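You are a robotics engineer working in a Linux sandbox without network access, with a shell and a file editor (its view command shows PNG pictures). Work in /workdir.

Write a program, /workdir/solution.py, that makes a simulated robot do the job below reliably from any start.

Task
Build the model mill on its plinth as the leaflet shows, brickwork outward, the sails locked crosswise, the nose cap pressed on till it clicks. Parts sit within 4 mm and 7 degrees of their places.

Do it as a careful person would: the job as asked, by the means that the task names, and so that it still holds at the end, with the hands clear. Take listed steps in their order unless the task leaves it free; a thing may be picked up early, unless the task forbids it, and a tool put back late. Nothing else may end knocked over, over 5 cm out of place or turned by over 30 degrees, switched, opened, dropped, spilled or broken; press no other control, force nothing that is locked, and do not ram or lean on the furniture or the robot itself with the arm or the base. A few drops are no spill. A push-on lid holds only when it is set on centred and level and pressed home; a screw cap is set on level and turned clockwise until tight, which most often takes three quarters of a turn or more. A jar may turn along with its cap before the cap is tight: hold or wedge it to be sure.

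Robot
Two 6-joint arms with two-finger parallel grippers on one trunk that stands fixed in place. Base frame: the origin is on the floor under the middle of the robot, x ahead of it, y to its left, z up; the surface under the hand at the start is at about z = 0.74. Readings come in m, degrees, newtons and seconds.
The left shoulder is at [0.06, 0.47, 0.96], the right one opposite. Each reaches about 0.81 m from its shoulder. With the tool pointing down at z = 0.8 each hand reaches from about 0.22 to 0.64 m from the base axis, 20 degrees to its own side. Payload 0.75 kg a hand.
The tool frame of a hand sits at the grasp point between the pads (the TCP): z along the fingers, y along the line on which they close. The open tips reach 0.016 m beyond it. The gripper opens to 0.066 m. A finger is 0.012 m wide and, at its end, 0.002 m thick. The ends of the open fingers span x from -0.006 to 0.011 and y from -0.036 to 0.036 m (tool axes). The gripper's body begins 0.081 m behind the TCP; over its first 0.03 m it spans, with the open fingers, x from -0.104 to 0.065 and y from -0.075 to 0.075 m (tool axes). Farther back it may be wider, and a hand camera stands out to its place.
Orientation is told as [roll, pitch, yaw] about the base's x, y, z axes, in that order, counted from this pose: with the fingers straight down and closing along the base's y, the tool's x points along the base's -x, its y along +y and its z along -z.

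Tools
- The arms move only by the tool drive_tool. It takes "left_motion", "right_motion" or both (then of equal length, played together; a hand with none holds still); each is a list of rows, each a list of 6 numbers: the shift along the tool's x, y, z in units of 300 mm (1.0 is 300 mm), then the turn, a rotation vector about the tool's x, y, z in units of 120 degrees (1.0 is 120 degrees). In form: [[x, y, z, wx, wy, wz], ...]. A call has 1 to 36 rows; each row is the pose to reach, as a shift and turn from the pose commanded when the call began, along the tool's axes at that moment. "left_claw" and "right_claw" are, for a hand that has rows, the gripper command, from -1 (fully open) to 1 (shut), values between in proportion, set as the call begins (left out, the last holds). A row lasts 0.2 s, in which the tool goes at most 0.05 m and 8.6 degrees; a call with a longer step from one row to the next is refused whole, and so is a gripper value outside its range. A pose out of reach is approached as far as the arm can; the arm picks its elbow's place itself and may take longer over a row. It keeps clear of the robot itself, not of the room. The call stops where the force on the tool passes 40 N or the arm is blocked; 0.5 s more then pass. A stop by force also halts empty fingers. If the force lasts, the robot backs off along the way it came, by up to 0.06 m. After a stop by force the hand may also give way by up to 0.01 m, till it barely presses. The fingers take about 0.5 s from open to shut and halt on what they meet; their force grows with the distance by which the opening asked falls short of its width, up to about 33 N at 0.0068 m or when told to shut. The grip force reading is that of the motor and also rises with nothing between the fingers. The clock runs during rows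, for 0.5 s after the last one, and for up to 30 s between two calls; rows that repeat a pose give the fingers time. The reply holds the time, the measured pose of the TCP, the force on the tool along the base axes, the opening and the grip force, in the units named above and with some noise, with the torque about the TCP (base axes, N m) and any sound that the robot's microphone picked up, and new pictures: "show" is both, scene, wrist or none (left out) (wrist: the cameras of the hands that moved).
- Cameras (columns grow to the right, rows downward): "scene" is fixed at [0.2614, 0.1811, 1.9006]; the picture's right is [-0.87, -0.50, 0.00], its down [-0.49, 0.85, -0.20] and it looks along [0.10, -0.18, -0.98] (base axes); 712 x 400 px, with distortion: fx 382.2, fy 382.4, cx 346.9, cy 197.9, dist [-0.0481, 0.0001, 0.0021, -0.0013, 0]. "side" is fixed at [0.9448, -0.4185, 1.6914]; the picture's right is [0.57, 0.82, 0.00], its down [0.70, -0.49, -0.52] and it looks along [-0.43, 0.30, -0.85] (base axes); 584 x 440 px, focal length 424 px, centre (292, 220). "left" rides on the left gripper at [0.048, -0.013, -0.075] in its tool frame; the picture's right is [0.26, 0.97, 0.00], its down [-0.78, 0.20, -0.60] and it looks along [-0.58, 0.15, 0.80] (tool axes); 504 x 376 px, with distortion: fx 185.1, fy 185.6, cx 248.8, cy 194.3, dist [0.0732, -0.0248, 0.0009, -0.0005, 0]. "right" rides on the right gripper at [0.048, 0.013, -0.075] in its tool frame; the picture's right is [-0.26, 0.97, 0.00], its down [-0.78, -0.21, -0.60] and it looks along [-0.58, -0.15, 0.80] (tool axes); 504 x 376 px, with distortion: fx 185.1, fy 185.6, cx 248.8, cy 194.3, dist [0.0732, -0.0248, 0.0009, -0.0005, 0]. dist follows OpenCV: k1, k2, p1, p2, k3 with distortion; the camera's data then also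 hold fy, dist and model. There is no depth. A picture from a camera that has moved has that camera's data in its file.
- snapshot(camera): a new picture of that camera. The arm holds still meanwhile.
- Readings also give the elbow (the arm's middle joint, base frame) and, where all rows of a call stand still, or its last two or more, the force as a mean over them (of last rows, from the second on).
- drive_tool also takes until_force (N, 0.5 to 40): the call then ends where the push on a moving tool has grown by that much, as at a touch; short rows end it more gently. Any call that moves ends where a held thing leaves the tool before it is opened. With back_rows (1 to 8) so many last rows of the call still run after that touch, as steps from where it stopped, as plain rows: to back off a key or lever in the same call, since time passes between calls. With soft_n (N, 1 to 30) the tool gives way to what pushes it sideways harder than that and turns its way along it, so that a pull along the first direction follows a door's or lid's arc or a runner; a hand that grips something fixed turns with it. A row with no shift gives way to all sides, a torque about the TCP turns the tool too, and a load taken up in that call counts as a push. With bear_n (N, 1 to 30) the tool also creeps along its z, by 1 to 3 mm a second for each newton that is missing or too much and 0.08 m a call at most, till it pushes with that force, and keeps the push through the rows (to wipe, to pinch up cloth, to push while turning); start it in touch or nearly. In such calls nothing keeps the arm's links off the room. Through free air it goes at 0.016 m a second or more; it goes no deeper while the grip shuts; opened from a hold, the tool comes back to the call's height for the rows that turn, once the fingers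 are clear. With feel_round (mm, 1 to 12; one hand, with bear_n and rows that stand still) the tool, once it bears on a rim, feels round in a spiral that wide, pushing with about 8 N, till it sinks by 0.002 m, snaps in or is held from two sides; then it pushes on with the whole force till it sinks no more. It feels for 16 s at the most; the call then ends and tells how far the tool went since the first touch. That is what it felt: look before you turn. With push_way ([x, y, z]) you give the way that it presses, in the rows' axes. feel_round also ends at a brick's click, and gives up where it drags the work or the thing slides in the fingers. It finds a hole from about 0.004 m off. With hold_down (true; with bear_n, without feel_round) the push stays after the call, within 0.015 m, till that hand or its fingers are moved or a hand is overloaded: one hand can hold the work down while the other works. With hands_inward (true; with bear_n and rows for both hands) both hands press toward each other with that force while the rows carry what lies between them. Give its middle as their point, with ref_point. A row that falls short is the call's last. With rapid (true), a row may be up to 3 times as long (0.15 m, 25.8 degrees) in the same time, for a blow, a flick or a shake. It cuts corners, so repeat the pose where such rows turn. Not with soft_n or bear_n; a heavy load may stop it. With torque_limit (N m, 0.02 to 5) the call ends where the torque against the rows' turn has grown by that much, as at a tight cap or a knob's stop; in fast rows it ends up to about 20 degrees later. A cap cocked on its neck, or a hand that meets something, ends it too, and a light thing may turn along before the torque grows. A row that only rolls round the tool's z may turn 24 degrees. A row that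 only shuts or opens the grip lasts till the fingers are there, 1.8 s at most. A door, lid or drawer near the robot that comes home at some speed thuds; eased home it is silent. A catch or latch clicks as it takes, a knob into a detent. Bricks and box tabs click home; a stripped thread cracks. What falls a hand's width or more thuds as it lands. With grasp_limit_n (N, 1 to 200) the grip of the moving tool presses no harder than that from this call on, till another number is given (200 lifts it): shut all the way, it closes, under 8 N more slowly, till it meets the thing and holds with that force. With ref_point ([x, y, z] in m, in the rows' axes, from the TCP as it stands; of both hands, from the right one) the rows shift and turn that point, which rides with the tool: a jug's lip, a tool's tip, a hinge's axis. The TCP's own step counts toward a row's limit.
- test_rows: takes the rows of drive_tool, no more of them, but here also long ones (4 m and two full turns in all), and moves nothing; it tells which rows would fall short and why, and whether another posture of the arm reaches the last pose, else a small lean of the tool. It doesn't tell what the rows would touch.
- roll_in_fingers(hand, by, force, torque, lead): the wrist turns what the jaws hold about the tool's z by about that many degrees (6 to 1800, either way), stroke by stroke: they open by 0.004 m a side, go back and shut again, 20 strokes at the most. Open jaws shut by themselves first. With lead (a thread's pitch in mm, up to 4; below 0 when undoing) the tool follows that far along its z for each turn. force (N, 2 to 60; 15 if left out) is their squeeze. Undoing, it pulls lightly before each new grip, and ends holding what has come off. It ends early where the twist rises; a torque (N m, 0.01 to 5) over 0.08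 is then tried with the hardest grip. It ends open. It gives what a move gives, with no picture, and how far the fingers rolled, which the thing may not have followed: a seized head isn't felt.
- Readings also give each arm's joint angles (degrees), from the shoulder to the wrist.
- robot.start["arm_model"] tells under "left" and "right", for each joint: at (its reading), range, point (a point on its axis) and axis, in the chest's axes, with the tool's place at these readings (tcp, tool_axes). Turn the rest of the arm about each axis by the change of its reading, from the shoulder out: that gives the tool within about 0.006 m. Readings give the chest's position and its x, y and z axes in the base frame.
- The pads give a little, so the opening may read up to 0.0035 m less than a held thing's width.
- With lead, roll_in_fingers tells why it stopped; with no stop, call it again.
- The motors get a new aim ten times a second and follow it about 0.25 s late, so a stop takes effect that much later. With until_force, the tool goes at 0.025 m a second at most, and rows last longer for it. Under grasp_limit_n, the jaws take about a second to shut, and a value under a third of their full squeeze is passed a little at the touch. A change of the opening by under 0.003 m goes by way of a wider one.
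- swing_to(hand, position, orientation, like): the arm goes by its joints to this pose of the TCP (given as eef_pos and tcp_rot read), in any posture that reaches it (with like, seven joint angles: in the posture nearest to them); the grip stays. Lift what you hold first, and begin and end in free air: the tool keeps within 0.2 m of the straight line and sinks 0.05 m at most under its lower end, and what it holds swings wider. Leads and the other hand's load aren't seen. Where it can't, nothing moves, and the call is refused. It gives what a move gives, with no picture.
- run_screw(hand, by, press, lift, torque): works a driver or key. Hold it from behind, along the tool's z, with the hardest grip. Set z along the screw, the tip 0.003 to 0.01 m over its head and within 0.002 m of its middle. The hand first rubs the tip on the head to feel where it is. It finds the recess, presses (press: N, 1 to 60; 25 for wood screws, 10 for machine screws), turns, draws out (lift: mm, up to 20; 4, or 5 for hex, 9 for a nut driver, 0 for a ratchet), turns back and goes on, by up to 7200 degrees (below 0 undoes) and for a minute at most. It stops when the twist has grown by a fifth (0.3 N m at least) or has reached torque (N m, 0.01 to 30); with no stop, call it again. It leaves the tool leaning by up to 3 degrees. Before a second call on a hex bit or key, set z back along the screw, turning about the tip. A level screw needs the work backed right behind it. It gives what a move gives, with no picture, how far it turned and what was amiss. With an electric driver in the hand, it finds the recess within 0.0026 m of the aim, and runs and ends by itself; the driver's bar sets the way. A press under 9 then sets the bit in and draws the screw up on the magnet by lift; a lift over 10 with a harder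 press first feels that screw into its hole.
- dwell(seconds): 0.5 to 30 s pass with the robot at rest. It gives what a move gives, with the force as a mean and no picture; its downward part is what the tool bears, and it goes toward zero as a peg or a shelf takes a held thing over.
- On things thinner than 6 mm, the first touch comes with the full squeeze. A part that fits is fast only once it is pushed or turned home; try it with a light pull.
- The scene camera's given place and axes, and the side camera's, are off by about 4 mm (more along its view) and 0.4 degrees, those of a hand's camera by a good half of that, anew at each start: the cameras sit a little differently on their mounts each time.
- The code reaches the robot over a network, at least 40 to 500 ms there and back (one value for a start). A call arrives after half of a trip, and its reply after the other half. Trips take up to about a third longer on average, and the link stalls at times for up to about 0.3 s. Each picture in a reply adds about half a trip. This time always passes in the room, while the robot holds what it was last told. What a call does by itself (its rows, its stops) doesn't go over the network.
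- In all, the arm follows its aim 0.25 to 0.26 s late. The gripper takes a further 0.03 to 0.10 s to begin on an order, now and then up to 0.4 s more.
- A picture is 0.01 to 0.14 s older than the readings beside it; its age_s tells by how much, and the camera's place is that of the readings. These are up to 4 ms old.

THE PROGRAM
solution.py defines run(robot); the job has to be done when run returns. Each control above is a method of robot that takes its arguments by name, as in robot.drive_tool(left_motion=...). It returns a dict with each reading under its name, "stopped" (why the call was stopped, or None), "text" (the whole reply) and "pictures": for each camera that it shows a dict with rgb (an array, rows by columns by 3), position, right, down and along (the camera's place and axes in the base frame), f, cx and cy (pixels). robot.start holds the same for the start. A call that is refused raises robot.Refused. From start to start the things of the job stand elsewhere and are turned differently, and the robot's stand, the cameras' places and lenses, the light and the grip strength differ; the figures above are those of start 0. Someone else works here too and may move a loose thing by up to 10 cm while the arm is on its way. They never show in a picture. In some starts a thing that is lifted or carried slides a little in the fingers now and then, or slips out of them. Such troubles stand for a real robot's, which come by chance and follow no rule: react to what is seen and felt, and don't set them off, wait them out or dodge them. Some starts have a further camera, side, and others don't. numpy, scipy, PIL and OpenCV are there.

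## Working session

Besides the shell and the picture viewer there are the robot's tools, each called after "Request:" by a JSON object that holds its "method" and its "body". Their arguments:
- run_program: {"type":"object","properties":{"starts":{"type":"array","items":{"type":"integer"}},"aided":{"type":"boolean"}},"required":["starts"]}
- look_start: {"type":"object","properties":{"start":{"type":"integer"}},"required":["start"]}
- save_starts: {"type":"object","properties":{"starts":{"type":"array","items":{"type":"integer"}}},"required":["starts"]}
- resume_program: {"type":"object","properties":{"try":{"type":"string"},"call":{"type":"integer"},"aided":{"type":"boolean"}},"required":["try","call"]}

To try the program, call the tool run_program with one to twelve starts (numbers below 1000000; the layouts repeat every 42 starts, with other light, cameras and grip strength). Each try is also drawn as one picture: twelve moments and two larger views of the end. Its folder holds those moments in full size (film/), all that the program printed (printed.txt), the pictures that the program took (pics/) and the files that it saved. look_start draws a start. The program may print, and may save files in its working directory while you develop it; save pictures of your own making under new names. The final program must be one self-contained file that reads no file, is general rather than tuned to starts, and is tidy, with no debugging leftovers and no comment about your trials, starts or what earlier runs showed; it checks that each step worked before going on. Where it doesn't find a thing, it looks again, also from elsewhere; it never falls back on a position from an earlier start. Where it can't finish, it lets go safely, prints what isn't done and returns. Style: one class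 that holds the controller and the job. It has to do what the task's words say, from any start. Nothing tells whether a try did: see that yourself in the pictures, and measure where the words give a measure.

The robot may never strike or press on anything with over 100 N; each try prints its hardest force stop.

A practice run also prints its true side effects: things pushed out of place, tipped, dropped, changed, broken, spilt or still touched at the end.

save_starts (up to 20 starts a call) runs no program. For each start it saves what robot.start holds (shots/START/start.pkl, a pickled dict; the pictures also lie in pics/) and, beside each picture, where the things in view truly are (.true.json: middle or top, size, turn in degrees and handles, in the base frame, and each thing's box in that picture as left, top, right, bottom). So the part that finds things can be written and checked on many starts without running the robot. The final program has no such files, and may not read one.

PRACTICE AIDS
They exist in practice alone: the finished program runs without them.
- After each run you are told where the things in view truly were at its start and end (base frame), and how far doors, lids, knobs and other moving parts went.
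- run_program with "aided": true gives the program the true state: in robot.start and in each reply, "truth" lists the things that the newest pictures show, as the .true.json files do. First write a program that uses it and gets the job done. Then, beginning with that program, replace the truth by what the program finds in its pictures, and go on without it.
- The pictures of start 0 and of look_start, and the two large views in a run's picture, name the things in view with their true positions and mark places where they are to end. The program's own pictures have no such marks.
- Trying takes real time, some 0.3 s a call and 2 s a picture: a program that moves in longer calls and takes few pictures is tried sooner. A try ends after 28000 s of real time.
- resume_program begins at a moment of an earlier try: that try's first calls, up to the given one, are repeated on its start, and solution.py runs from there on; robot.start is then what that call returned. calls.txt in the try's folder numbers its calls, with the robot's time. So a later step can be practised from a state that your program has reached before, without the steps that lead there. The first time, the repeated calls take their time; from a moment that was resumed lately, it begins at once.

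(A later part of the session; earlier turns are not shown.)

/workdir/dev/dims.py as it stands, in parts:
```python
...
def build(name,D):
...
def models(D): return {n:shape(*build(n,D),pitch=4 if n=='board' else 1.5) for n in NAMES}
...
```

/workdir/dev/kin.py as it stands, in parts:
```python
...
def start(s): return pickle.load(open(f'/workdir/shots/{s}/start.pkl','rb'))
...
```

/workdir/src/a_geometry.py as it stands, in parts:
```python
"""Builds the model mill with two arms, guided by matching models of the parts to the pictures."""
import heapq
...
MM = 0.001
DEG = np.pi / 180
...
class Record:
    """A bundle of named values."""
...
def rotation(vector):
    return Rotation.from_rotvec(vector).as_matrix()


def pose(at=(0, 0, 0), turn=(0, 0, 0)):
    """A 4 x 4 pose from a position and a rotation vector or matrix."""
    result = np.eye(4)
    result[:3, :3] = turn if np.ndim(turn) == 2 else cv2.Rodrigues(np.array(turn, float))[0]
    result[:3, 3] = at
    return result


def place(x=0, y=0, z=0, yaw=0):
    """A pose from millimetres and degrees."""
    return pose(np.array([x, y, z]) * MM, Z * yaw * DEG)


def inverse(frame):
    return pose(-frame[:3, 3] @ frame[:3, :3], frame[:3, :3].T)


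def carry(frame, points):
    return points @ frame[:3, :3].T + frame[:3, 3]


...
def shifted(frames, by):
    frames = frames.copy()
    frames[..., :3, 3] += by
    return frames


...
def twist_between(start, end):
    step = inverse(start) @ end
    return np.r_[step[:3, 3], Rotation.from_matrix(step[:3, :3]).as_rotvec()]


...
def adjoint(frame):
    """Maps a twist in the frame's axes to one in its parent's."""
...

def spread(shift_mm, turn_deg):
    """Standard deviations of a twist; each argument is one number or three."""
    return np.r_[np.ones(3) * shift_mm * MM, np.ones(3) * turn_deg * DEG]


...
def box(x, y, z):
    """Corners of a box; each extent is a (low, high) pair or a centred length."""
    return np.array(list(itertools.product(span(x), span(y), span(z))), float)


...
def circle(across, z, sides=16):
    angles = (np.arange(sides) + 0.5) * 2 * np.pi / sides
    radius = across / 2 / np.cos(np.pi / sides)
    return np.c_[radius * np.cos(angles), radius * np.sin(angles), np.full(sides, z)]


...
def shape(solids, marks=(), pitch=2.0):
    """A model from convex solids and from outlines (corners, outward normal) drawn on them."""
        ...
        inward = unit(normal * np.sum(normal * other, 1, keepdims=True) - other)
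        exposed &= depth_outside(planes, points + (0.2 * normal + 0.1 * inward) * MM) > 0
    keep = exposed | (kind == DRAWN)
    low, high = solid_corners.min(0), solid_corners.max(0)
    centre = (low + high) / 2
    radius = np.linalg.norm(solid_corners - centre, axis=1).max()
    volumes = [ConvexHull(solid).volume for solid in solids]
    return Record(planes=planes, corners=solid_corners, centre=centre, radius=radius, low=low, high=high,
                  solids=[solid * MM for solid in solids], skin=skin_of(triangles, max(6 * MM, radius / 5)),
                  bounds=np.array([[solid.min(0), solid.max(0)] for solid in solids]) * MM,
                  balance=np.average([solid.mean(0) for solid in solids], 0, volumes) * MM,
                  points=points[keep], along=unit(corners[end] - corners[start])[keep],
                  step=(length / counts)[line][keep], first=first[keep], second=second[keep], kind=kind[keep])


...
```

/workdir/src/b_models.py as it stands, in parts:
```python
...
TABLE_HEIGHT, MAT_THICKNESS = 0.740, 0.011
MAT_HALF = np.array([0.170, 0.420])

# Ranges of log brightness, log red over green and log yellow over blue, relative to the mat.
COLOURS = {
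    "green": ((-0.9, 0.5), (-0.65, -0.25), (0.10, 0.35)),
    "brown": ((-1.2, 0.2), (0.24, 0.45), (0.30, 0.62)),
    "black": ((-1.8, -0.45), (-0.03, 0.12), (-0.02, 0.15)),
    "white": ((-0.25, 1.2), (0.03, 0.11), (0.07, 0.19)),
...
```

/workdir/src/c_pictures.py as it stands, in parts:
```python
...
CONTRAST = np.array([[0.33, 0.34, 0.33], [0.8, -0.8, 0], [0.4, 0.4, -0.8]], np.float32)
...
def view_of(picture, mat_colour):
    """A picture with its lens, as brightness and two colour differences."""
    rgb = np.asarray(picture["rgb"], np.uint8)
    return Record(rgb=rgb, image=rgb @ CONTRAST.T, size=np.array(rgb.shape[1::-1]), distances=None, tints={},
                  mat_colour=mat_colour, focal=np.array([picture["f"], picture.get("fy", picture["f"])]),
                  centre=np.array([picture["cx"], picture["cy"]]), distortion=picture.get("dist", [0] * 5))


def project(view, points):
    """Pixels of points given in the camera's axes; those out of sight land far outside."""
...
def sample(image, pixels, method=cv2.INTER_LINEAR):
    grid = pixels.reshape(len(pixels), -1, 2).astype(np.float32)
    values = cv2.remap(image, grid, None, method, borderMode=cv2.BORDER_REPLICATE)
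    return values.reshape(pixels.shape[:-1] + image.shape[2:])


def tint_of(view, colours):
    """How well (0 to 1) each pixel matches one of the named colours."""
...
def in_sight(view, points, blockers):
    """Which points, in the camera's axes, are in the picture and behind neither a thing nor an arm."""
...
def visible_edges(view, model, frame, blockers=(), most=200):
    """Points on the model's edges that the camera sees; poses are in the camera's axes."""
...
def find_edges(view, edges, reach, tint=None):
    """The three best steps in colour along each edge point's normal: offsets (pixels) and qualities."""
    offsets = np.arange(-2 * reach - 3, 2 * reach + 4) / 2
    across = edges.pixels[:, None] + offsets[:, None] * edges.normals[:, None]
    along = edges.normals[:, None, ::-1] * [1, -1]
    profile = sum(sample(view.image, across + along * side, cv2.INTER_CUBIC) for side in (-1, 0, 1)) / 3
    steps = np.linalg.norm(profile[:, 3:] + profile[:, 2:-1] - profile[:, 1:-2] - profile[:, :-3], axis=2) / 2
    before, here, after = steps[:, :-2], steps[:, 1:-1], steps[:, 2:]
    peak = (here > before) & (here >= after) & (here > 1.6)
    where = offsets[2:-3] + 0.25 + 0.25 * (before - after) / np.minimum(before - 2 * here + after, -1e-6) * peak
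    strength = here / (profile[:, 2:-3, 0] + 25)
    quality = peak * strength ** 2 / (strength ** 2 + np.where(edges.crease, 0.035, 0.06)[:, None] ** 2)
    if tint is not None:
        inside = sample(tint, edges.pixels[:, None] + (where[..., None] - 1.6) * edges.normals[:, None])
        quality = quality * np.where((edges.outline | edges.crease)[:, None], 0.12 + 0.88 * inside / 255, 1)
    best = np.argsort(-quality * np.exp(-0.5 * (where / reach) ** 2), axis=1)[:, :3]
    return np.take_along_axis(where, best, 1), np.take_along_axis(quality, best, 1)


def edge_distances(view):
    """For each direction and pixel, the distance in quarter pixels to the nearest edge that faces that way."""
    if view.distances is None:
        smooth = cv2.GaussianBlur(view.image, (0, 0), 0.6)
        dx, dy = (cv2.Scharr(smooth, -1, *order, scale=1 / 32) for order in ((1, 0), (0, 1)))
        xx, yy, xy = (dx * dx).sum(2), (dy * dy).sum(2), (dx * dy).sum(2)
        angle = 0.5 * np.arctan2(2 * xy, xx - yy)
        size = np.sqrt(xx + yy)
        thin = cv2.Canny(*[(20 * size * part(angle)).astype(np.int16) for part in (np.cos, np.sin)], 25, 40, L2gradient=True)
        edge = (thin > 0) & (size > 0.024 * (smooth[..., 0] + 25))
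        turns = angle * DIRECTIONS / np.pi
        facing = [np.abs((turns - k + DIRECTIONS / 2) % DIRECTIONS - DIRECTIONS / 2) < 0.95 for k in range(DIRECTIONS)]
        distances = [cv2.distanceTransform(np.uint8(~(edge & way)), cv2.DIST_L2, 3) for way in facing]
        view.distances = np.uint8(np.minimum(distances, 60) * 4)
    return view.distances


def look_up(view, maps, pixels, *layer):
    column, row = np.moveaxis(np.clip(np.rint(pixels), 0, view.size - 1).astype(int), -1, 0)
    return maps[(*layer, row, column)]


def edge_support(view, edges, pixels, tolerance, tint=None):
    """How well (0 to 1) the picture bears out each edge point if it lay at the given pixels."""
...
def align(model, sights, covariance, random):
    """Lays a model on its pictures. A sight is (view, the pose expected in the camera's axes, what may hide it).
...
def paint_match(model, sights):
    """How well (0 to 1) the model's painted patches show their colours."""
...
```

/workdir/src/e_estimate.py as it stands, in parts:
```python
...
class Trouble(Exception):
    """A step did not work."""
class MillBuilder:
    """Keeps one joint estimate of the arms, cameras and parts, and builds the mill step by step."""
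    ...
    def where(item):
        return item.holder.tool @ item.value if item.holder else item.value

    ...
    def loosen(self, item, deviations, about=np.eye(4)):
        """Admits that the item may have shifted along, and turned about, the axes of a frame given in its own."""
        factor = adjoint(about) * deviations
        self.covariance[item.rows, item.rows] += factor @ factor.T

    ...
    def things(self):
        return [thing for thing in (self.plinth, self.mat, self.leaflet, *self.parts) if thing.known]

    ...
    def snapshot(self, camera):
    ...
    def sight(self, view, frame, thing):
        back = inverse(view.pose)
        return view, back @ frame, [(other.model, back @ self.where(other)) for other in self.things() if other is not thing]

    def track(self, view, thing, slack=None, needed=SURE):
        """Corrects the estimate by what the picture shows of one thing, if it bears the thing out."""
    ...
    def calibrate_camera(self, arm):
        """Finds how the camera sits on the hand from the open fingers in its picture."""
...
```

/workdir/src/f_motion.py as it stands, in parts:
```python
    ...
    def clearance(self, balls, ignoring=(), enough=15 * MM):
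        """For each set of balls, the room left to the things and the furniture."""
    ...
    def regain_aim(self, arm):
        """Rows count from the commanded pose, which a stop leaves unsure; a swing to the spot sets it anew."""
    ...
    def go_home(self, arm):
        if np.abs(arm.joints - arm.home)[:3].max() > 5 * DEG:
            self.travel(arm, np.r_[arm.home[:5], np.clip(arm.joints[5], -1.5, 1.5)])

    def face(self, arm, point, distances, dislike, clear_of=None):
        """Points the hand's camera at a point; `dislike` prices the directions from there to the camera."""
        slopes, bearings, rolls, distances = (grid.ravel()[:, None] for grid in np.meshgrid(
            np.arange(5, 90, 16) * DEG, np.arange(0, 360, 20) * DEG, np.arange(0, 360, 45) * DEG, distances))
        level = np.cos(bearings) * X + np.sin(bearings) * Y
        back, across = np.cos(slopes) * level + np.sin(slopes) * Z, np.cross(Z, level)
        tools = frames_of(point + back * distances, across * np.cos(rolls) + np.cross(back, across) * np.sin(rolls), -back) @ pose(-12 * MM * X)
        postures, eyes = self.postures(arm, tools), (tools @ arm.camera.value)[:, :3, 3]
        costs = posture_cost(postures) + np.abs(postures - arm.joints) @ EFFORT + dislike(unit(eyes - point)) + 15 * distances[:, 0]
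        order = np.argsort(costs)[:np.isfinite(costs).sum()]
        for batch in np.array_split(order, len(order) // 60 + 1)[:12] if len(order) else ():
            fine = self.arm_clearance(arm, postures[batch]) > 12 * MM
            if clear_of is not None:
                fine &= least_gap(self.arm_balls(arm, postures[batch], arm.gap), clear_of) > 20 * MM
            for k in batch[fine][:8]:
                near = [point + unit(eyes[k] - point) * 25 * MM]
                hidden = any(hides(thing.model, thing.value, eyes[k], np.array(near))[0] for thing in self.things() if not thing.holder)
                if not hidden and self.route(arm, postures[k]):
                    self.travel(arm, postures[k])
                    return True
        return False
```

```bash
cd /workdir && sed -i 's|skin=skin_of(triangles, max(6 \* MM, radius / 5)),|skin=skin_of(triangles, max(6 * MM, (ConvexHull(solid_corners).area / 200) ** 0.5)),|' src/a_geometry.py && cat > src/g_search.py <<'E'
    # ------------------------------------------------------------ finding things

    def find_mat(self):
        """Finds the green plinth and the mat that it stands on; the mat's pose then anchors the estimate."""
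        spots = level_grid((0.2, 0.85), (-0.45, 0.45), 5 * MM) + Z * (TABLE_HEIGHT + MAT_THICKNESS)
        for camera in (self.cameras + [arm.camera for arm in self.arms]) * 2:
            view = self.snapshot(camera)
            green = look_up(view, tint_of(view, ("green",)), project(view, carry(inverse(view.pose), spots + PLINTH_ON_MAT[:3, 3])))
            guess = pose(spots.reshape(-1, 3)[np.argmax(cv2.blur(np.float32(green), (30, 30)))]) @ PLINTH_ON_MAT
            fit = align(self.plinth.model, [self.sight(view, guess, None)], np.diag(spread(np.array([6, 6, 1]), np.array([0.1, 0.1, 2])) ** 2), self.random)
            if fit.score > DOUBTFUL:
                guess = guess @ fit.move @ inverse(PLINTH_ON_MAT)
                fit = align(self.mat.model, [self.sight(view, guess, None)], np.diag(spread(np.array([3, 3, 1]), np.array([0.1, 0.1, 1])) ** 2), self.random)
                self.put(self.mat, guess @ fit.move, spread(0, 0))
                self.put(self.plinth, self.mat.value @ PLINTH_ON_MAT, spread(np.array([0.6, 0.6, 0.3]), np.array([0.1, 0.1, 0.4])))
                self.room = [(shape(SURROUNDINGS, pitch=500), self.mat.value), (shape(ROBOT_STAND, pitch=500), np.eye(4))]
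                self.track(view, self.mat, needed=DOUBTFUL)
                return
        raise Trouble("the plinth was not found")

    def guesses(self, view, thing, frames, shifts, tolerance):
        """For each pose, its best shift and how well the picture bears that out; the best come first."""
        back, blockers, tint, found = inverse(view.pose), self.sight(view, frames[0], thing)[2], tint_of(view, thing.model.colours), []
        for frame in frames:
            edges = visible_edges(view, thing.model, back @ frame, blockers, 110)
            pixels = project(view, np.float32(carry(back @ frame, edges.points) + (shifts @ back[:3, :3].T)[:, None]))
            scores = edge_support(view, edges, pixels, tolerance, tint) @ edges.weight / (edges.weight.sum() + 4)
            found.append((scores.max(), shifted(frame, shifts[scores.argmax()])))
        return sorted(found, key=lambda guess: -guess[0])

    def find_leaflet(self, views):
        """Places the leaflet's easel, which the arms have to keep clear of; unseen, it is taken to be close by."""
        frames = [self.mat.value @ place(240, 0, -11, yaw) for yaw in range(-18, 19, 3)]
        shifts = level_grid((-0.07, 0.09), (-0.18, 0.18), 7 * MM).reshape(-1, 3)
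        best = DOUBTFUL, self.mat.value @ place(190, 0, -11)
        for _, guess in [guess for view in views for guess in self.guesses(view, self.leaflet, frames, shifts, 3)[:2]]:
            fit = align(self.leaflet.model, [self.sight(view, guess, None) for view in views], np.diag(spread(4, 1) ** 2), self.random)
            best = max(best, (fit.score, guess @ fit.move), key=lambda choice: choice[0])
        self.put(self.leaflet, best[1], spread(0, 0))

    def laid_down(self, model, frame):
        """The pose lowered onto the mat or the table."""
        corners = carry(inverse(self.mat.value) @ frame, model.corners)
        ground = np.where((np.abs(corners[:, :2]) < MAT_HALF).all(1), 0, -MAT_THICKNESS)
        return shifted(frame, Z * (ground - corners[:, 2]).max())

    def likely_spots(self, thing, views, count):
        """Places on the table where the pictures show the thing's colour among edges, and no known thing."""
        model, pitch = thing.model, 5 * MM
        spots = carry(self.mat.value, level_grid(*TABLE_AREA, pitch) + Z * ((model.high - model.low).min() / 2 - 4 * MM))
        total, weights = np.zeros(spots.shape[:2], np.float32), 0.05
        for view in views:
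            points = carry(inverse(view.pose), spots)
            pixels, free = project(view, points), np.ones(view.rgb.shape[:2], np.uint8)
            for other, frame in view.fingers + self.sight(view, thing.value, thing)[2]:
                for solid in other.solids[other is self.mat.model:]:
                    corners = carry(frame, solid)
                    if corners[:, 2].max() > 0.01:
                        cv2.fillConvexPoly(free, cv2.convexHull(np.int32(project(view, corners))), 0)
            free = cv2.erode(free, np.ones((3, 3), np.uint8))
            seen = in_sight(Record(**{**vars(view), "fingers": []}), points.reshape(-1, 3), []).reshape(total.shape)
            weight = seen * look_up(view, free, pixels) * np.minimum(view.focal[0] * MM / np.linalg.norm(points, axis=2), 1)
            size = view.focal[0] * min(model.radius, 30 * MM) / np.linalg.norm(points, axis=2)
            busy = np.mean(look_up(view, edge_distances(view), pixels, slice(None)) < 4 * size + 4, 0) ** 3
            total += weight * busy * look_up(view, tint_of(view, model.colours[:1]), pixels) / 255
            weights = weights + weight
        likelihood = cv2.GaussianBlur(np.float32(total / weights), (0, 0), 0.3 * model.radius / pitch)
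        for _ in range(count):
            best = np.unravel_index(likelihood.argmax(), likelihood.shape)
            if likelihood[best] > 0.02:
                yield spots[best]
            likelihood[np.linalg.norm(spots - spots[best], axis=2) < max(model.radius, 25 * MM)] = 0

    def judge(self, thing, guess, deviations, views):
        """Refines a guess in the pictures that show it best; gives its score and pose."""
        sights = [self.sight(view, guess, thing) for view in self.best_views(thing, carry(guess, thing.model.centre), views)]
        factor = adjoint(pose(thing.model.centre, guess[:3, :3].T)) * deviations
        fit = align(thing.model, sights, factor @ factor.T, self.random)
        paint = paint_match(thing.model, [(view, frame @ fit.move, blockers) for view, frame, blockers in sights])
        skin = carry(guess @ fit.move, np.vstack([thing.model.skin, thing.model.balance]))
        taken = any(np.linalg.norm(skin[-1] - carry(self.where(other), other.model.balance)) < 12 * MM
                    for other in self.things() if other is not thing)
        overlaps = np.mean(self.clearance(np.c_[skin, np.zeros(len(skin))][:, None], [thing]) < -3 * MM) > 0.2
        return 0 if taken or overlaps else fit.score * (0.3 + 0.7 * paint) * fit.length / (fit.length + 10), guess @ fit.move

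    def best_views(self, thing, centre, views):
        def worth(view):
            points = carry(inverse(view.pose), centre + box(1, 1, (0, 0.5)) * thing.model.radius)
            return np.mean(in_sight(view, points, self.sight(view, thing.value, thing)[2])) ** 2 * view.focal[0] / np.linalg.norm(points[0])

        worths = np.array([worth(view) for view in views])
        return [views[k] for k in np.argsort(-worths)[:3] if worths[k] > 0.3 * worths.max()]

    def identify(self, thing, spot, views):
        """The best of the ways in which the thing may lie at about that spot: its score and pose."""
        model, best = thing.model, (0, None)
        for view in self.best_views(thing, spot, views)[:1]:
            count = max(24 // sum(like[2, 2] > 0 for like in model.likenesses), 1)
            turns = [rotation(Z * yaw * 15 * DEG) @ rest for rest in model.rests for yaw in range(count if abs(rest[2, 2]) > 0.99 else 24)]
            frames = [self.laid_down(model, pose(spot - turn @ model.centre, turn)) for turn in turns]
            reach = max(0.4 * model.radius, 9 * MM)
            tolerance = max(2.5, 0.14 * model.radius * view.focal[0] / np.linalg.norm(spot - view.pose[:3, 3]))
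            guesses = self.guesses(view, thing, frames, level_grid((-reach, reach), (-reach, reach), reach / 5).reshape(-1, 3), tolerance)
            tried = []
            for score, guess in guesses:
                if score > max(0.25, 0.7 * guesses[0][0]) and len(tried) < 6 and sum(guess[2, :3] @ up > 0.99 for up in tried) < 2:
                    tried.append(guess[2, :3])
                    edge = np.abs((np.abs(carry(inverse(self.mat.value), spot)[:2]) - MAT_HALF).max()) < model.radius
                    deviations = spread(np.array([3, 3, 5 if edge else 1]), np.array([6, 6, 6] if edge else [2, 2, 6]))
                    best = max(best, self.judge(thing, guess, deviations, views), key=lambda choice: choice[0])
        return best

    def find(self, thing, views):
        """Looks for a part in the pictures: in its holders, then all over the table."""
        choices = [self.judge(thing, self.mat.value @ holder, spread(1, 1), views) for holder in thing.holders]
        for spot in self.likely_spots(thing, views, 4) if max([0] + [score for score, _ in choices]) < SURE else ():
            choices.append(self.identify(thing, spot, views))
            if choices[-1][0] > SURE + 0.1:
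                break
        score, frame = max(choices, key=lambda choice: choice[0], default=(0, None))
        thing.score = score  # DEV
        if score > SURE - 0.1:
            self.put(thing, frame, spread(0, 0))
            self.loosen(thing, spread(1.5, min(0.08 / thing.model.radius, 4)), pose(thing.model.centre))
        return thing.known

    def find_missing(self, views):
        missing = [thing for thing in self.parts if not thing.known]
        for thing in sorted(missing, key=lambda thing: (len(thing.holders) < 4, -thing.model.radius)):
            self.find(thing, views)

    def look_over(self, spots, distance):
        """Pictures of places on the table from above, each by the hand on that side."""
        views = []
        for spot in spots:
            arm = self.arms[int(spot[1] < self.mat.value[1, 3] / 2)]
            if np.linalg.norm((self.other(arm).tool[:3, 3] - spot)[:2]) < 0.25:
                self.go_home(self.other(arm))
            if self.face(arm, spot, [distance, distance + 0.04], lambda ways: 5 * (1 - ways[:, 2])):
                views.append(self.look(arm.camera))
        return views

    def survey(self):
        for arm in self.arms:
            self.regain_aim(arm)
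            self.calibrate_camera(arm)
            self.go_home(arm)
        self.find_mat()
        self.find_leaflet([self.look(camera) for camera in self.cameras])
        views = [self.look(camera) for camera in self.cameras]
        for arm in self.arms:
            spots = carry(self.mat.value, np.array([(x, y * arm.side, 0) for x, y in SURVEY]) * MM)
            views += self.look_over(spots, 0.15)[1:]
            self.calibrate_camera(arm)
        self.views = views  # DEV
        self.find_missing(views)
E
python3 - <<'E'
s=open('/workdir/src/a_geometry.py').read()
s=s.replace('''def spread(''','''def level_grid(xs, ys, pitch):
    x, y = np.meshgrid(*(np.arange(low, high + pitch / 2, pitch) for low, high in (xs, ys)), indexing="ij")
    return np.stack([x, y, 0 * x], -1)


def spread(''')
open('/workdir/src/a_geometry.py','w').write(s)
s=open('/workdir/src/b_models.py').read()
s=s.replace('''MAT_HALF = np.array([0.170, 0.420])
''','''MAT_HALF = np.array([0.170, 0.420])
PLINTH_ON_MAT = place(10, 0, 16)
TABLE_AREA = (-0.23, 0.33), (-0.6, 0.6)
SURVEY = (0, 80), (120, 160), (130, 380), (-90, 420), (-110, 170)
SURROUNDINGS = [box((-220, 900), 1500, (-100, -11)), box((-1000, 900), (640, 900), (-100, 900))]
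ROBOT_STAND = [box((-400, 150), 1400, (0, 850))]
''')
open('/workdir/src/b_models.py','w').write(s)
E
cat > src/z_end.py <<'E'


def run(robot):
    MillBuilder(robot).build()
E
cat > dev/harness.py <<'E'
import pickle,time,os,sys,gzip,resource,traceback
np.set_printoptions(precision=2,suppress=True,linewidth=170)
cv2.setNumThreads(1)
LOGF=None
def log(*a):
    global LOGF
    if LOGF is None: LOGF=sys.stdout if os.environ.get('OFFLINE') else open('log.txt','w',buffering=1)
    print(*a,file=LOGF)
def mmdeg(t): return (t/spread(1,1)).round(1)
class Rec:
    def __init__(s,r):
        s.r=r;s.start=r.start;s.Refused=r.Refused;s.n=0;s.t=0;s.truth={};s.f=open('calls.pkl','wb');s.save('start',{},r.start)
    def save(s,k,kw,r):
        if isinstance(r,dict):
            s.t=r.get('time',s.t);r=dict(r);r['pictures']={c:{**p,'rgb':cv2.imencode('.png',np.asarray(p['rgb'],np.uint8),[cv2.IMWRITE_PNG_COMPRESSION,1])[1]} for c,p in (r.get('pictures') or {}).items()}
            for l in r.get('text','').split('\n'):
                if any(w in l for w in('sound','click','thud','heard')): log('   SOUND',s.n,l)
        pickle.dump((k,kw,r),s.f);s.f.flush()
    def __getattr__(s,k):
        def call(**kw):
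            try:r=getattr(s.r,k)(**kw)
            except s.Refused as e:s.save(k,kw,str(e));log('REFUSED',k,e);raise
            s.n+=1;s.save(k,kw,r);return r
        return call
def load_calls(d):
    L=[];f=open(d+'/calls.pkl','rb')
    while True:
        try:L.append(pickle.load(f))
        except Exception:return L
def unpack(r): return {**r,'pictures':{c:{**p,'rgb':cv2.imdecode(p['rgb'],1)} for c,p in r['pictures'].items()}}
class Diverged(BaseException):pass
class Replay:
    class Refused(Exception):pass
    def __init__(s,d,n=0):
        s.L=[c for c in load_calls(d)];s.start=unpack(s.L[0][2]);s.n=n;s.t=0
        s.i=[i for i,c in enumerate(s.L) if isinstance(c[2],dict)][n]
    def __getattr__(s,k):
        def call(**kw):
            s.i+=1
            if s.i>=len(s.L):raise Diverged('end')
            k0,kw0,r=s.L[s.i]
            if k0!=k or kw0.get('camera')!=kw.get('camera'):raise Diverged(f'call {s.n+1}: {k} {kw.get("camera")} vs {k0} {kw0.get("camera")}')
            if isinstance(r,str):raise s.Refused(r)
            s.n+=1;s.t=r['time'];return unpack(r)
        return call
class Pk(pickle.Pickler):
    def persistent_id(s,o):
        if o is Record:return 'Record'
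        if isinstance(o,Record) and id(o) in s.models:return s.models[id(o)]
def model_table(b):
    T={t.name:t.model for t in(b.mat,b.plinth,b.leaflet)};T.update({s.name:s.model for s in b.steps});T.update(f0=b.fingers[0],f1=b.fingers[1]);return T
def save_state(b,fn,**more):
    with open(fn,'wb') as f:
        p=Pk(f,2);p.models={id(m):n for n,m in model_table(b).items()};p.dump({**{k:v for k,v in vars(b).items() if k not in('robot','steps','views')},**more})
def load_state(b,fn):
    T=model_table(b);T['Record']=Record;u=pickle.Unpickler(open(fn,'rb'));u.persistent_load=lambda k:T[k];vars(b).update(u.load())
def slim(v): return Record(**{**vars(v),'image':None,'distances':None,'tints':{}})
def overlay(b,v,sc=2,only=None,crop=None):
    o=cv2.resize((255*(v.rgb[...,::-1]/255)**.75).astype(np.uint8),None,fx=sc,fy=sc,interpolation=cv2.INTER_CUBIC)
    for t in b.things() if only is None else only:
        _,f,bl=b.sight(v,b.where(t),t);e=visible_edges(v,t.model,f,bl,2000)
        for p,ol in zip(e.pixels,e.outline):cv2.circle(o,tuple(np.rint(((p+.5)*sc-.5)*16).astype(int).tolist()),12,(255,0,255) if ol else (255,255,0),-1,cv2.LINE_AA,4)
    if crop is not None:
        c=project(v,carry(inverse(v.pose),crop[0]));w,h=crop[1:];x,y=np.clip(c-[w,h],0,v.size-[2*w,2*h]);o=o[int(y*sc):int(y*sc)+int(2*h*sc),int(x*sc):int(x*sc)+int(2*w*sc)]
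    return o
def montage(I,cols,out):
    h=max(i.shape[0] for i in I);w=max(i.shape[1] for i in I);O=np.zeros((h*((len(I)+cols-1)//cols),w*cols,3),np.uint8)
    for k,i in enumerate(I):O[k//cols*h:k//cols*h+i.shape[0],k%cols*w:k%cols*w+i.shape[1]]=i
    cv2.imwrite(out,O)
def short(t): return ''.join(w[:4] for w in t.name.replace('window ','').split())
E
cat > dev/exp_survey.py <<'E'
class Dev(MillBuilder):
    def look(s,camera,*f,**k):
        v=super().look(camera,*f,**k);log(f'  [{s.robot.n}] look',camera.name,' '.join(f'{short(t)}:{x:.2f}' for t,x in v.scores.items()));return v
    def find_missing(s,views): pass
def run(robot):
    b=Dev(Rec(robot))
    try:b.survey()
    except Exception:log(traceback.format_exc());print('EXC')
    for a in b.arms:log(a.name,a.offsets.value/DEG,mmdeg(twist_between(pose(a.shoulder),a.base.value)),mmdeg(twist_between(a.lens,a.camera.value)))
    log(time.process_time(),resource.getrusage(0).ru_maxrss//1024)
E
cat > mk.py <<'E'
import sys,glob
def source(final=False):
    P=[open(f).read().strip('\n') for f in sorted(glob.glob('/workdir/src/*.py'))]
    s=''.join(('\n\n' if p.startswith(' ') else '\n\n\n')*(i>0)+p for i,p in enumerate(P))+'\n'
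    return ''.join(l for l in s.splitlines(True) if not(final and '# DEV' in l))
if __name__=='__main__':
    a=sys.argv[1:]
    s=source(not a)+''.join(open(f'/workdir/dev/{n}.py').read() for n in (['harness']+a if a else []))
    open('/workdir/solution.py','w').write(s);compile(s,'s','exec');print(len(s.splitlines()),'lines')
E
cat > dev/off.py <<'E'
import os,sys
os.environ['OFFLINE']='1';os.environ['OMP_NUM_THREADS']='1';os.environ['OPENBLAS_NUM_THREADS']='1'
sys.path.insert(0,'/workdir');import mk
_fn=f'/tmp/all{os.getpid()}.py';_s=mk.source()+open('/workdir/dev/harness.py').read();open(_fn,'w').write(_s);exec(compile(_s,_fn,'exec'))
def use(n): exec(compile(open(f'/workdir/dev/{n}.py').read(),f'/workdir/dev/{n}.py','exec'),globals());return globals()
E
python3 mk.py exp_survey; env | grep -i thread
```

```text
1422 lines
```

Request:
{"method": "run_program", "body": {"starts": [0]}}

```text
start 0: the program ran to its end; ended at 44 s after 35 calls; force stops 0; side effects: none; picture: runs/014_start0/film.png
truly, at the start (base frame, m): door wall middle [0.42, 0.265, 0.782], turned -30.0 degrees; window wall middle [0.42, 0.165, 0.782], turned -30.0 degrees; window wall middle [0.42, 0.215, 0.782], turned -30.0 degrees; window wall middle [0.42, 0.315, 0.782], turned -30.0 degrees; doorstep block middle [0.329, 0.284, 0.756], turned -169.0 degrees; gallery deck middle [0.56, 0.35, 0.768], turned 28.0 degrees; gallery railing middle [0.43, -0.255, 0.768], turned 0.0 degrees; gallery railing middle [0.43, -0.3, 0.768], turned 0.0 degrees; gallery railing middle [0.43, -0.345, 0.768], turned 0.0 degrees; gallery railing middle [0.43, -0.39, 0.768], turned 0.0 degrees; wide storey middle [0.63, 0.169, 0.778], turned 89.0 degrees; medium storey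 middle [0.403, -0.157, 0.778], turned 16.0 degrees; narrow storey middle [0.512, 0.171, 0.778], turned 10.0 degrees; mill head middle [0.559, -0.15, 0.767], turned -90.0 degrees; mill roof middle [0.66, 0.06, 0.771], turned 0.0 degrees; mill fantail middle [0.66, -0.045, 0.775], turned -90.0 degrees
truly, at the end (base frame, m): door wall middle [0.42, 0.265, 0.782], turned -30.0 degrees; window wall middle [0.42, 0.165, 0.782], turned -30.0 degrees; window wall middle [0.42, 0.215, 0.782], turned -30.0 degrees; window wall middle [0.42, 0.315, 0.782], turned -30.0 degrees; doorstep block middle [0.329, 0.284, 0.756], turned -169.0 degrees; gallery deck middle [0.56, 0.35, 0.768], turned 28.0 degrees; gallery railing middle [0.43, -0.255, 0.768], turned 0.0 degrees; gallery railing middle [0.43, -0.3, 0.768], turned 0.0 degrees; gallery railing middle [0.43, -0.345, 0.768], turned 0.0 degrees; gallery railing middle [0.43, -0.39, 0.768], turned 0.0 degrees; wide storey middle [0.63, 0.169, 0.778], turned 89.0 degrees; medium storey middle [0.403, -0.157, 0.778], turned 16.0 degrees; narrow storey middle [0.512, 0.171, 0.778], turned 10.0 degrees; mill head middle [0.559, -0.15, 0.767], turned -90.0 degrees; mill roof middle [0.66, 0.06, 0.771], turned 0.0 degrees; mill fantail middle [0.66, -0.045, 0.775], turned -90.0 degrees
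```

```bash
cd /workdir && cat runs/014*/log.txt
```

```text
  [8] look scene mat:0.75 plin:0.86
  [9] look side mat:0.79 plin:0.83
  [10] look scene mat:0.76 plin:0.86
  [11] look side mat:0.79 plin:0.83
  [14] look left mat:0.74 plin:0.80
  [16] look left mat:0.72
  [18] look left mat:0.42
  [20] look left mat:0.72
  [22] look left mat:0.57
  [26] look right mat:0.69 plin:0.89
  [28] look right mat:0.70
  [30] look right mat:0.68
  [32] look right mat:0.84
  [34] look right mat:0.78
left [-0.3   0.03 -0.05  1.62 -0.18  0.2 ] [ 2.3  0.3  0.4  0.   0.1 -0.2] [-0.3 -0.5  3.9  0.1 -0.  -0.2]
right [-0.   -0.25  0.06 -0.6  -2.49 -0.25] [-6.5  4.  -0.6 -0.1 -0.6 -0. ] [ 1.  -1.7  1.9 -0.1  0.1 -0.2]
3.710598639 160
```

```bash
cd /workdir && wc -l src/*.py | tail -9 && cat > tmp/s1.py <<'E'
import sys;sys.path.insert(0,'/workdir/dev')
from off import *
Dev=use('exp_survey')['Dev']
b=Dev(Replay(sys.argv[1]));b.survey()
print(mmdeg(twist_between(b.mat.value,b.leaflet.value)))
t=time.time();MillBuilder.find_missing(b,b.views);print(time.time()-t)
print(' '.join(f'{short(t)}:{t.score:.2f}' for t in b.parts))
montage([overlay(b,v,1)[:376,:504] for v in [b.views[0]]+b.views[-8:]],3,'/workdir/tmp/a.png')
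E
python3 tmp/s1.py runs/014_start0 | tail -3
```

```text
  274 src/a_geometry.py
  178 src/b_models.py
  215 src/c_pictures.py
  112 src/d_arm.py
  216 src/e_estimate.py
  179 src/f_motion.py
  156 src/g_search.py
    4 src/z_end.py
 1334 totalTraceback (most recent call last):
  File "/workdir/tmp/s1.py", line 4, in <module>
    b=Dev(Replay(sys.argv[1]));b.survey()
                               ~~~~~~~~^^
  File "/tmp/all3368.py", line 1328, in survey
    self.calibrate_camera(arm)
    ~~~~~~~~~~~~~~~~~~~~~^^^^^
  File "/tmp/all3368.py", line 993, in calibrate_camera
    view = self.snapshot(arm.camera)
  File "/tmp/all3368.py", line 925, in snapshot
    picture = self.robot.snapshot(camera=camera.name)["pictures"][camera.name]
              ~~~~~~~~~~~~~~~~~~~^^^^^^^^^^^^^^^^^^^^
  File "/tmp/all3368.py", line 1386, in call
    s.n+=1;s.t=r['time'];return unpack(r)
               ~^^^^^^^^
KeyError: 'time'
```

View /workdir/tmp/a.png

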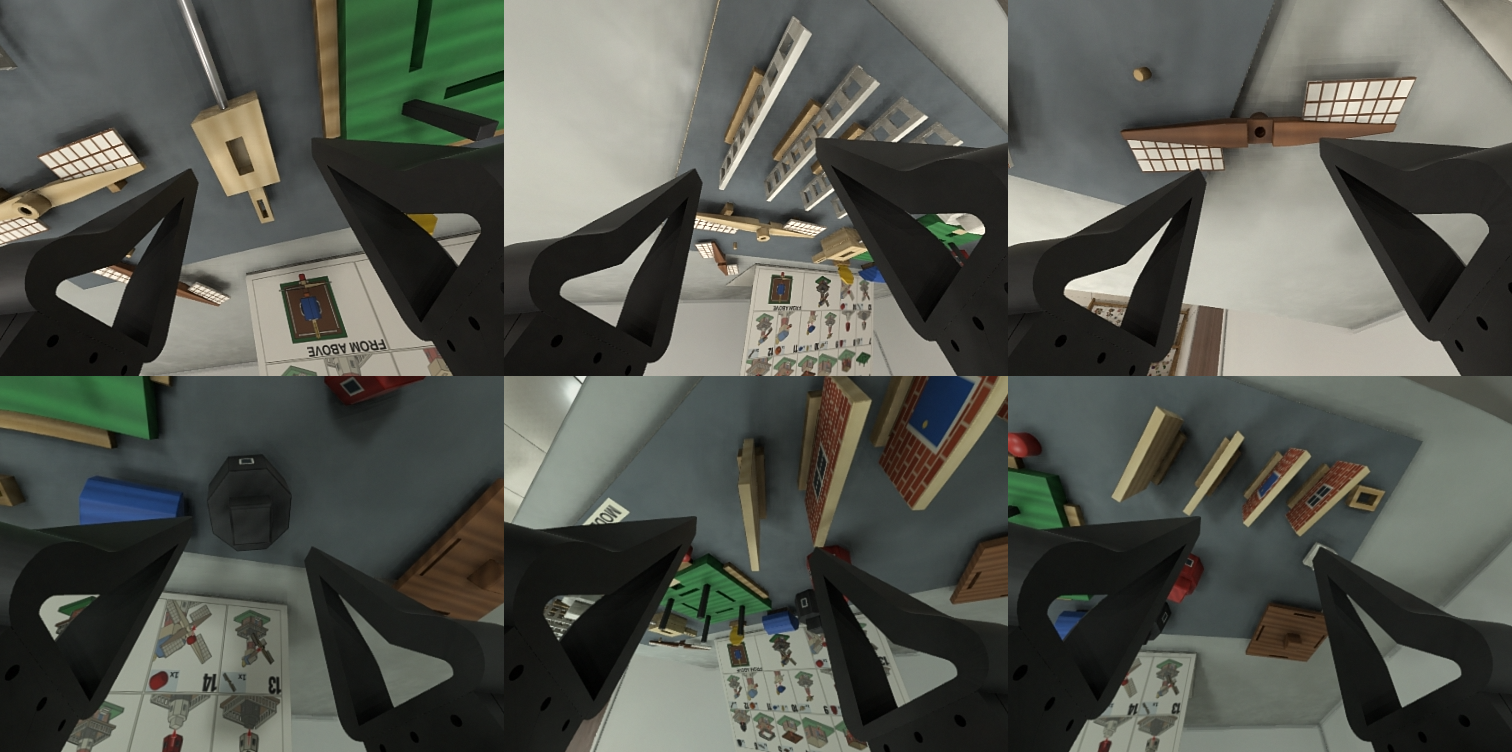

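```bash
cd /workdir && sed -i "s/s.t=r\['time'\];return/s.t=r.get('time',s.t);return/" dev/harness.py && rm tmp/a.png; python3 tmp/s1.py runs/014_start0 2>&1| tail -5
```

```text
  [32] look right mat:0.84
  [34] look right mat:0.78
[220.   -2.1  -4.8  -0.2   0.1  -1. ]
11.969099283218384
backwall:0.71 righwall:0.69 doorwall:0.62 leftwall:0.57 door:0.43 deck:0.70 backrail:0.77 leftrail:0.73 righrail:0.70 fronrail:0.70 widestor:0.62 medistor:0.76 narrstor:0.79 head:0.80 fant:0.71 roof:0.78 ring:0.55 darksail:0.85 lighsail:0.81 nosecap:0.80
```

View /workdir/tmp/a.png

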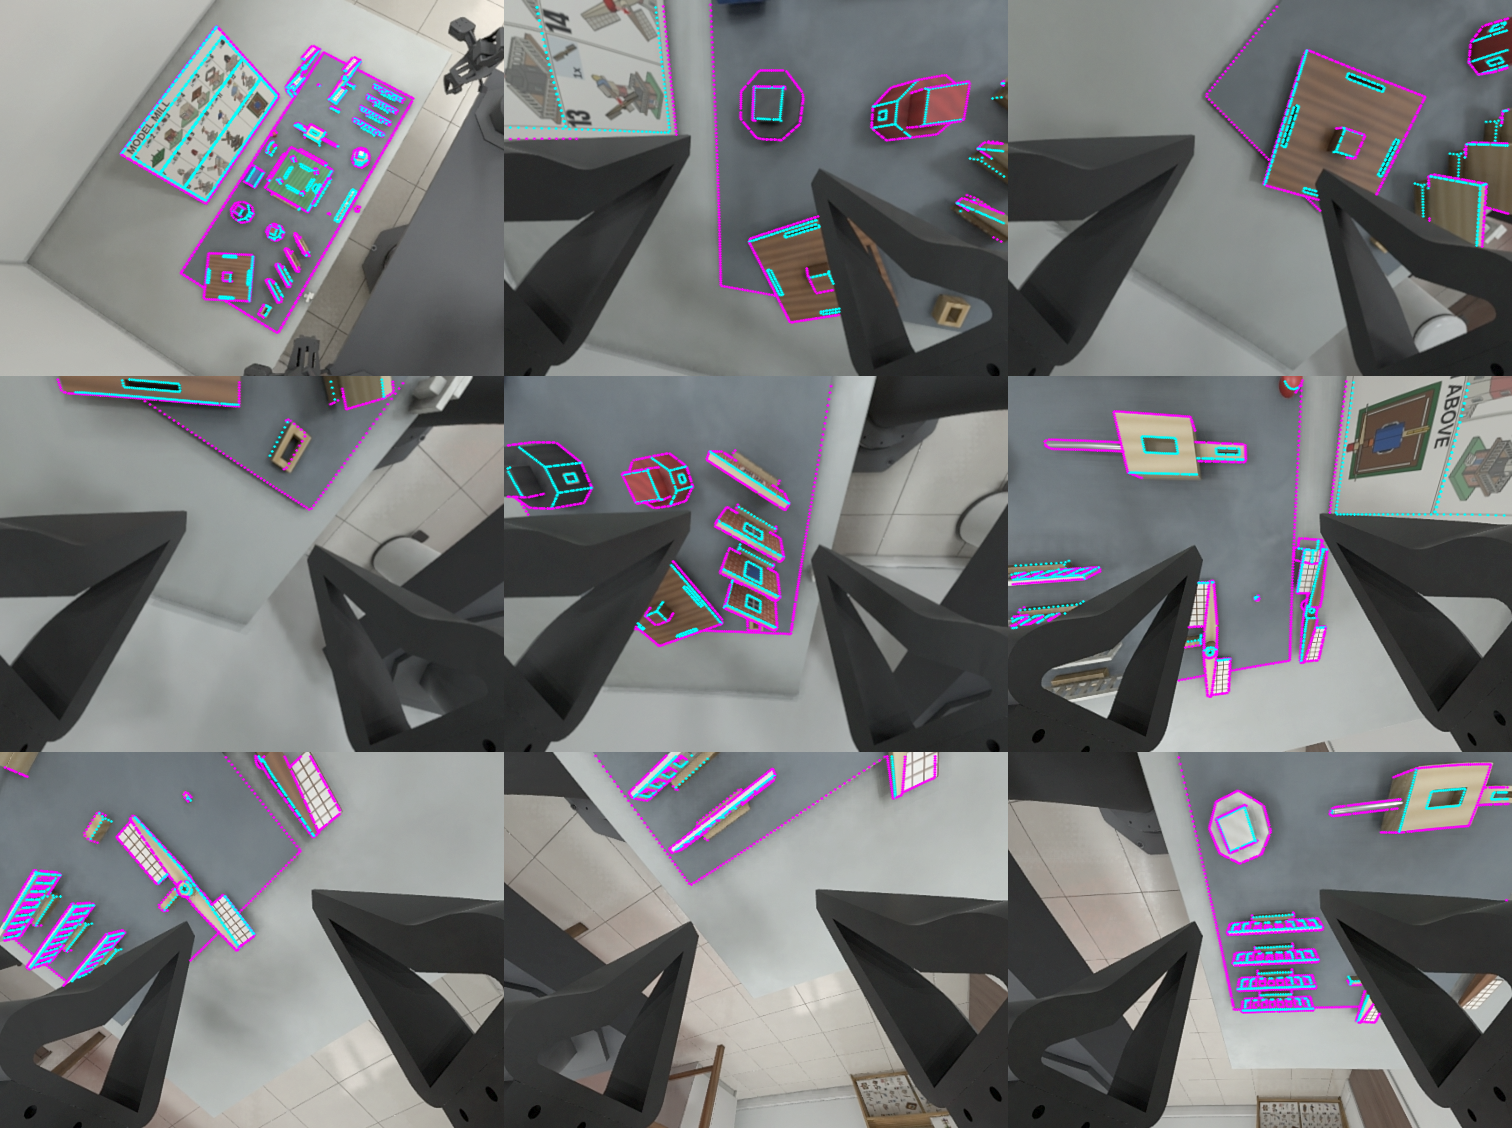

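```bash
cd /workdir && python3 - <<'E'
import re
def sub(f,a,b):
    s=open(f).read();assert a in s,a;open(f,'w').write(s.replace(a,b))
sub('src/b_models.py',"SURVEY = (0, 80), (120, 160), (130, 380), (-90, 420), (-110, 170)","SURVEY = (10, 40), (150, 80), (180, 270), (170, 450), (20, 240), (0, 460), (-160, 440), (-160, 250), (-150, 70)")
sub('src/g_search.py',"self.look_over(spots, 0.15)[1:]","self.look_over(spots, 0.17)[1:]")
sub('src/f_motion.py',"-back) @ pose(-12 * MM * X)\n","-back)\n        tools = shifted(tools, tools[:, :3, 0] * (0.25 * distances - 25 * MM))\n")
sub('src/c_pictures.py',"image=rgb @ CONTRAST.T, ","")
sub('src/c_pictures.py','"""A picture with its lens, as brightness and two colour differences."""','"""A picture with its lens, and room for what is worked out from it."""')
sub('src/c_pictures.py',"sum(sample(view.image, across + along * side, cv2.INTER_CUBIC) for side in (-1, 0, 1)) / 3","np.mean([sample(view.rgb, across + along * side, cv2.INTER_CUBIC) for side in (-1, 0, 1)], 0) @ CONTRAST.T")
sub('src/c_pictures.py',"cv2.GaussianBlur(view.image,","cv2.GaussianBlur(view.rgb @ CONTRAST.T,")
E
cat > ed.py <<'E'
import glob
def sub(a,b,f=None):
    F=[g for g in ([f] if f else sorted(glob.glob('/workdir/src/*.py'))) if a in open(g).read()]
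    assert len(F)==1,(F,a)
    s=open(F[0]).read();assert s.count(a)==1,(s.count(a),a);open(F[0],'w').write(s.replace(a,b))
def method(name,new):
    import re
    for g in glob.glob('/workdir/src/*.py'):
        s=open(g).read();m=re.search(r'^( *)(@staticmethod\n *)?def '+name+r'\(.*\n(\1 .*\n|\n(?=\n*\1 ))*',s,re.M)
        if m:open(g,'w').write(s[:m.start()]+new.strip('\n')+'\n'+s[m.end():] if new.strip() else s[:m.start()]+s[m.end():].lstrip('\n'));return
    raise KeyError(name)
E
python3 mk.py exp_survey
```

```text
1423 lines
```

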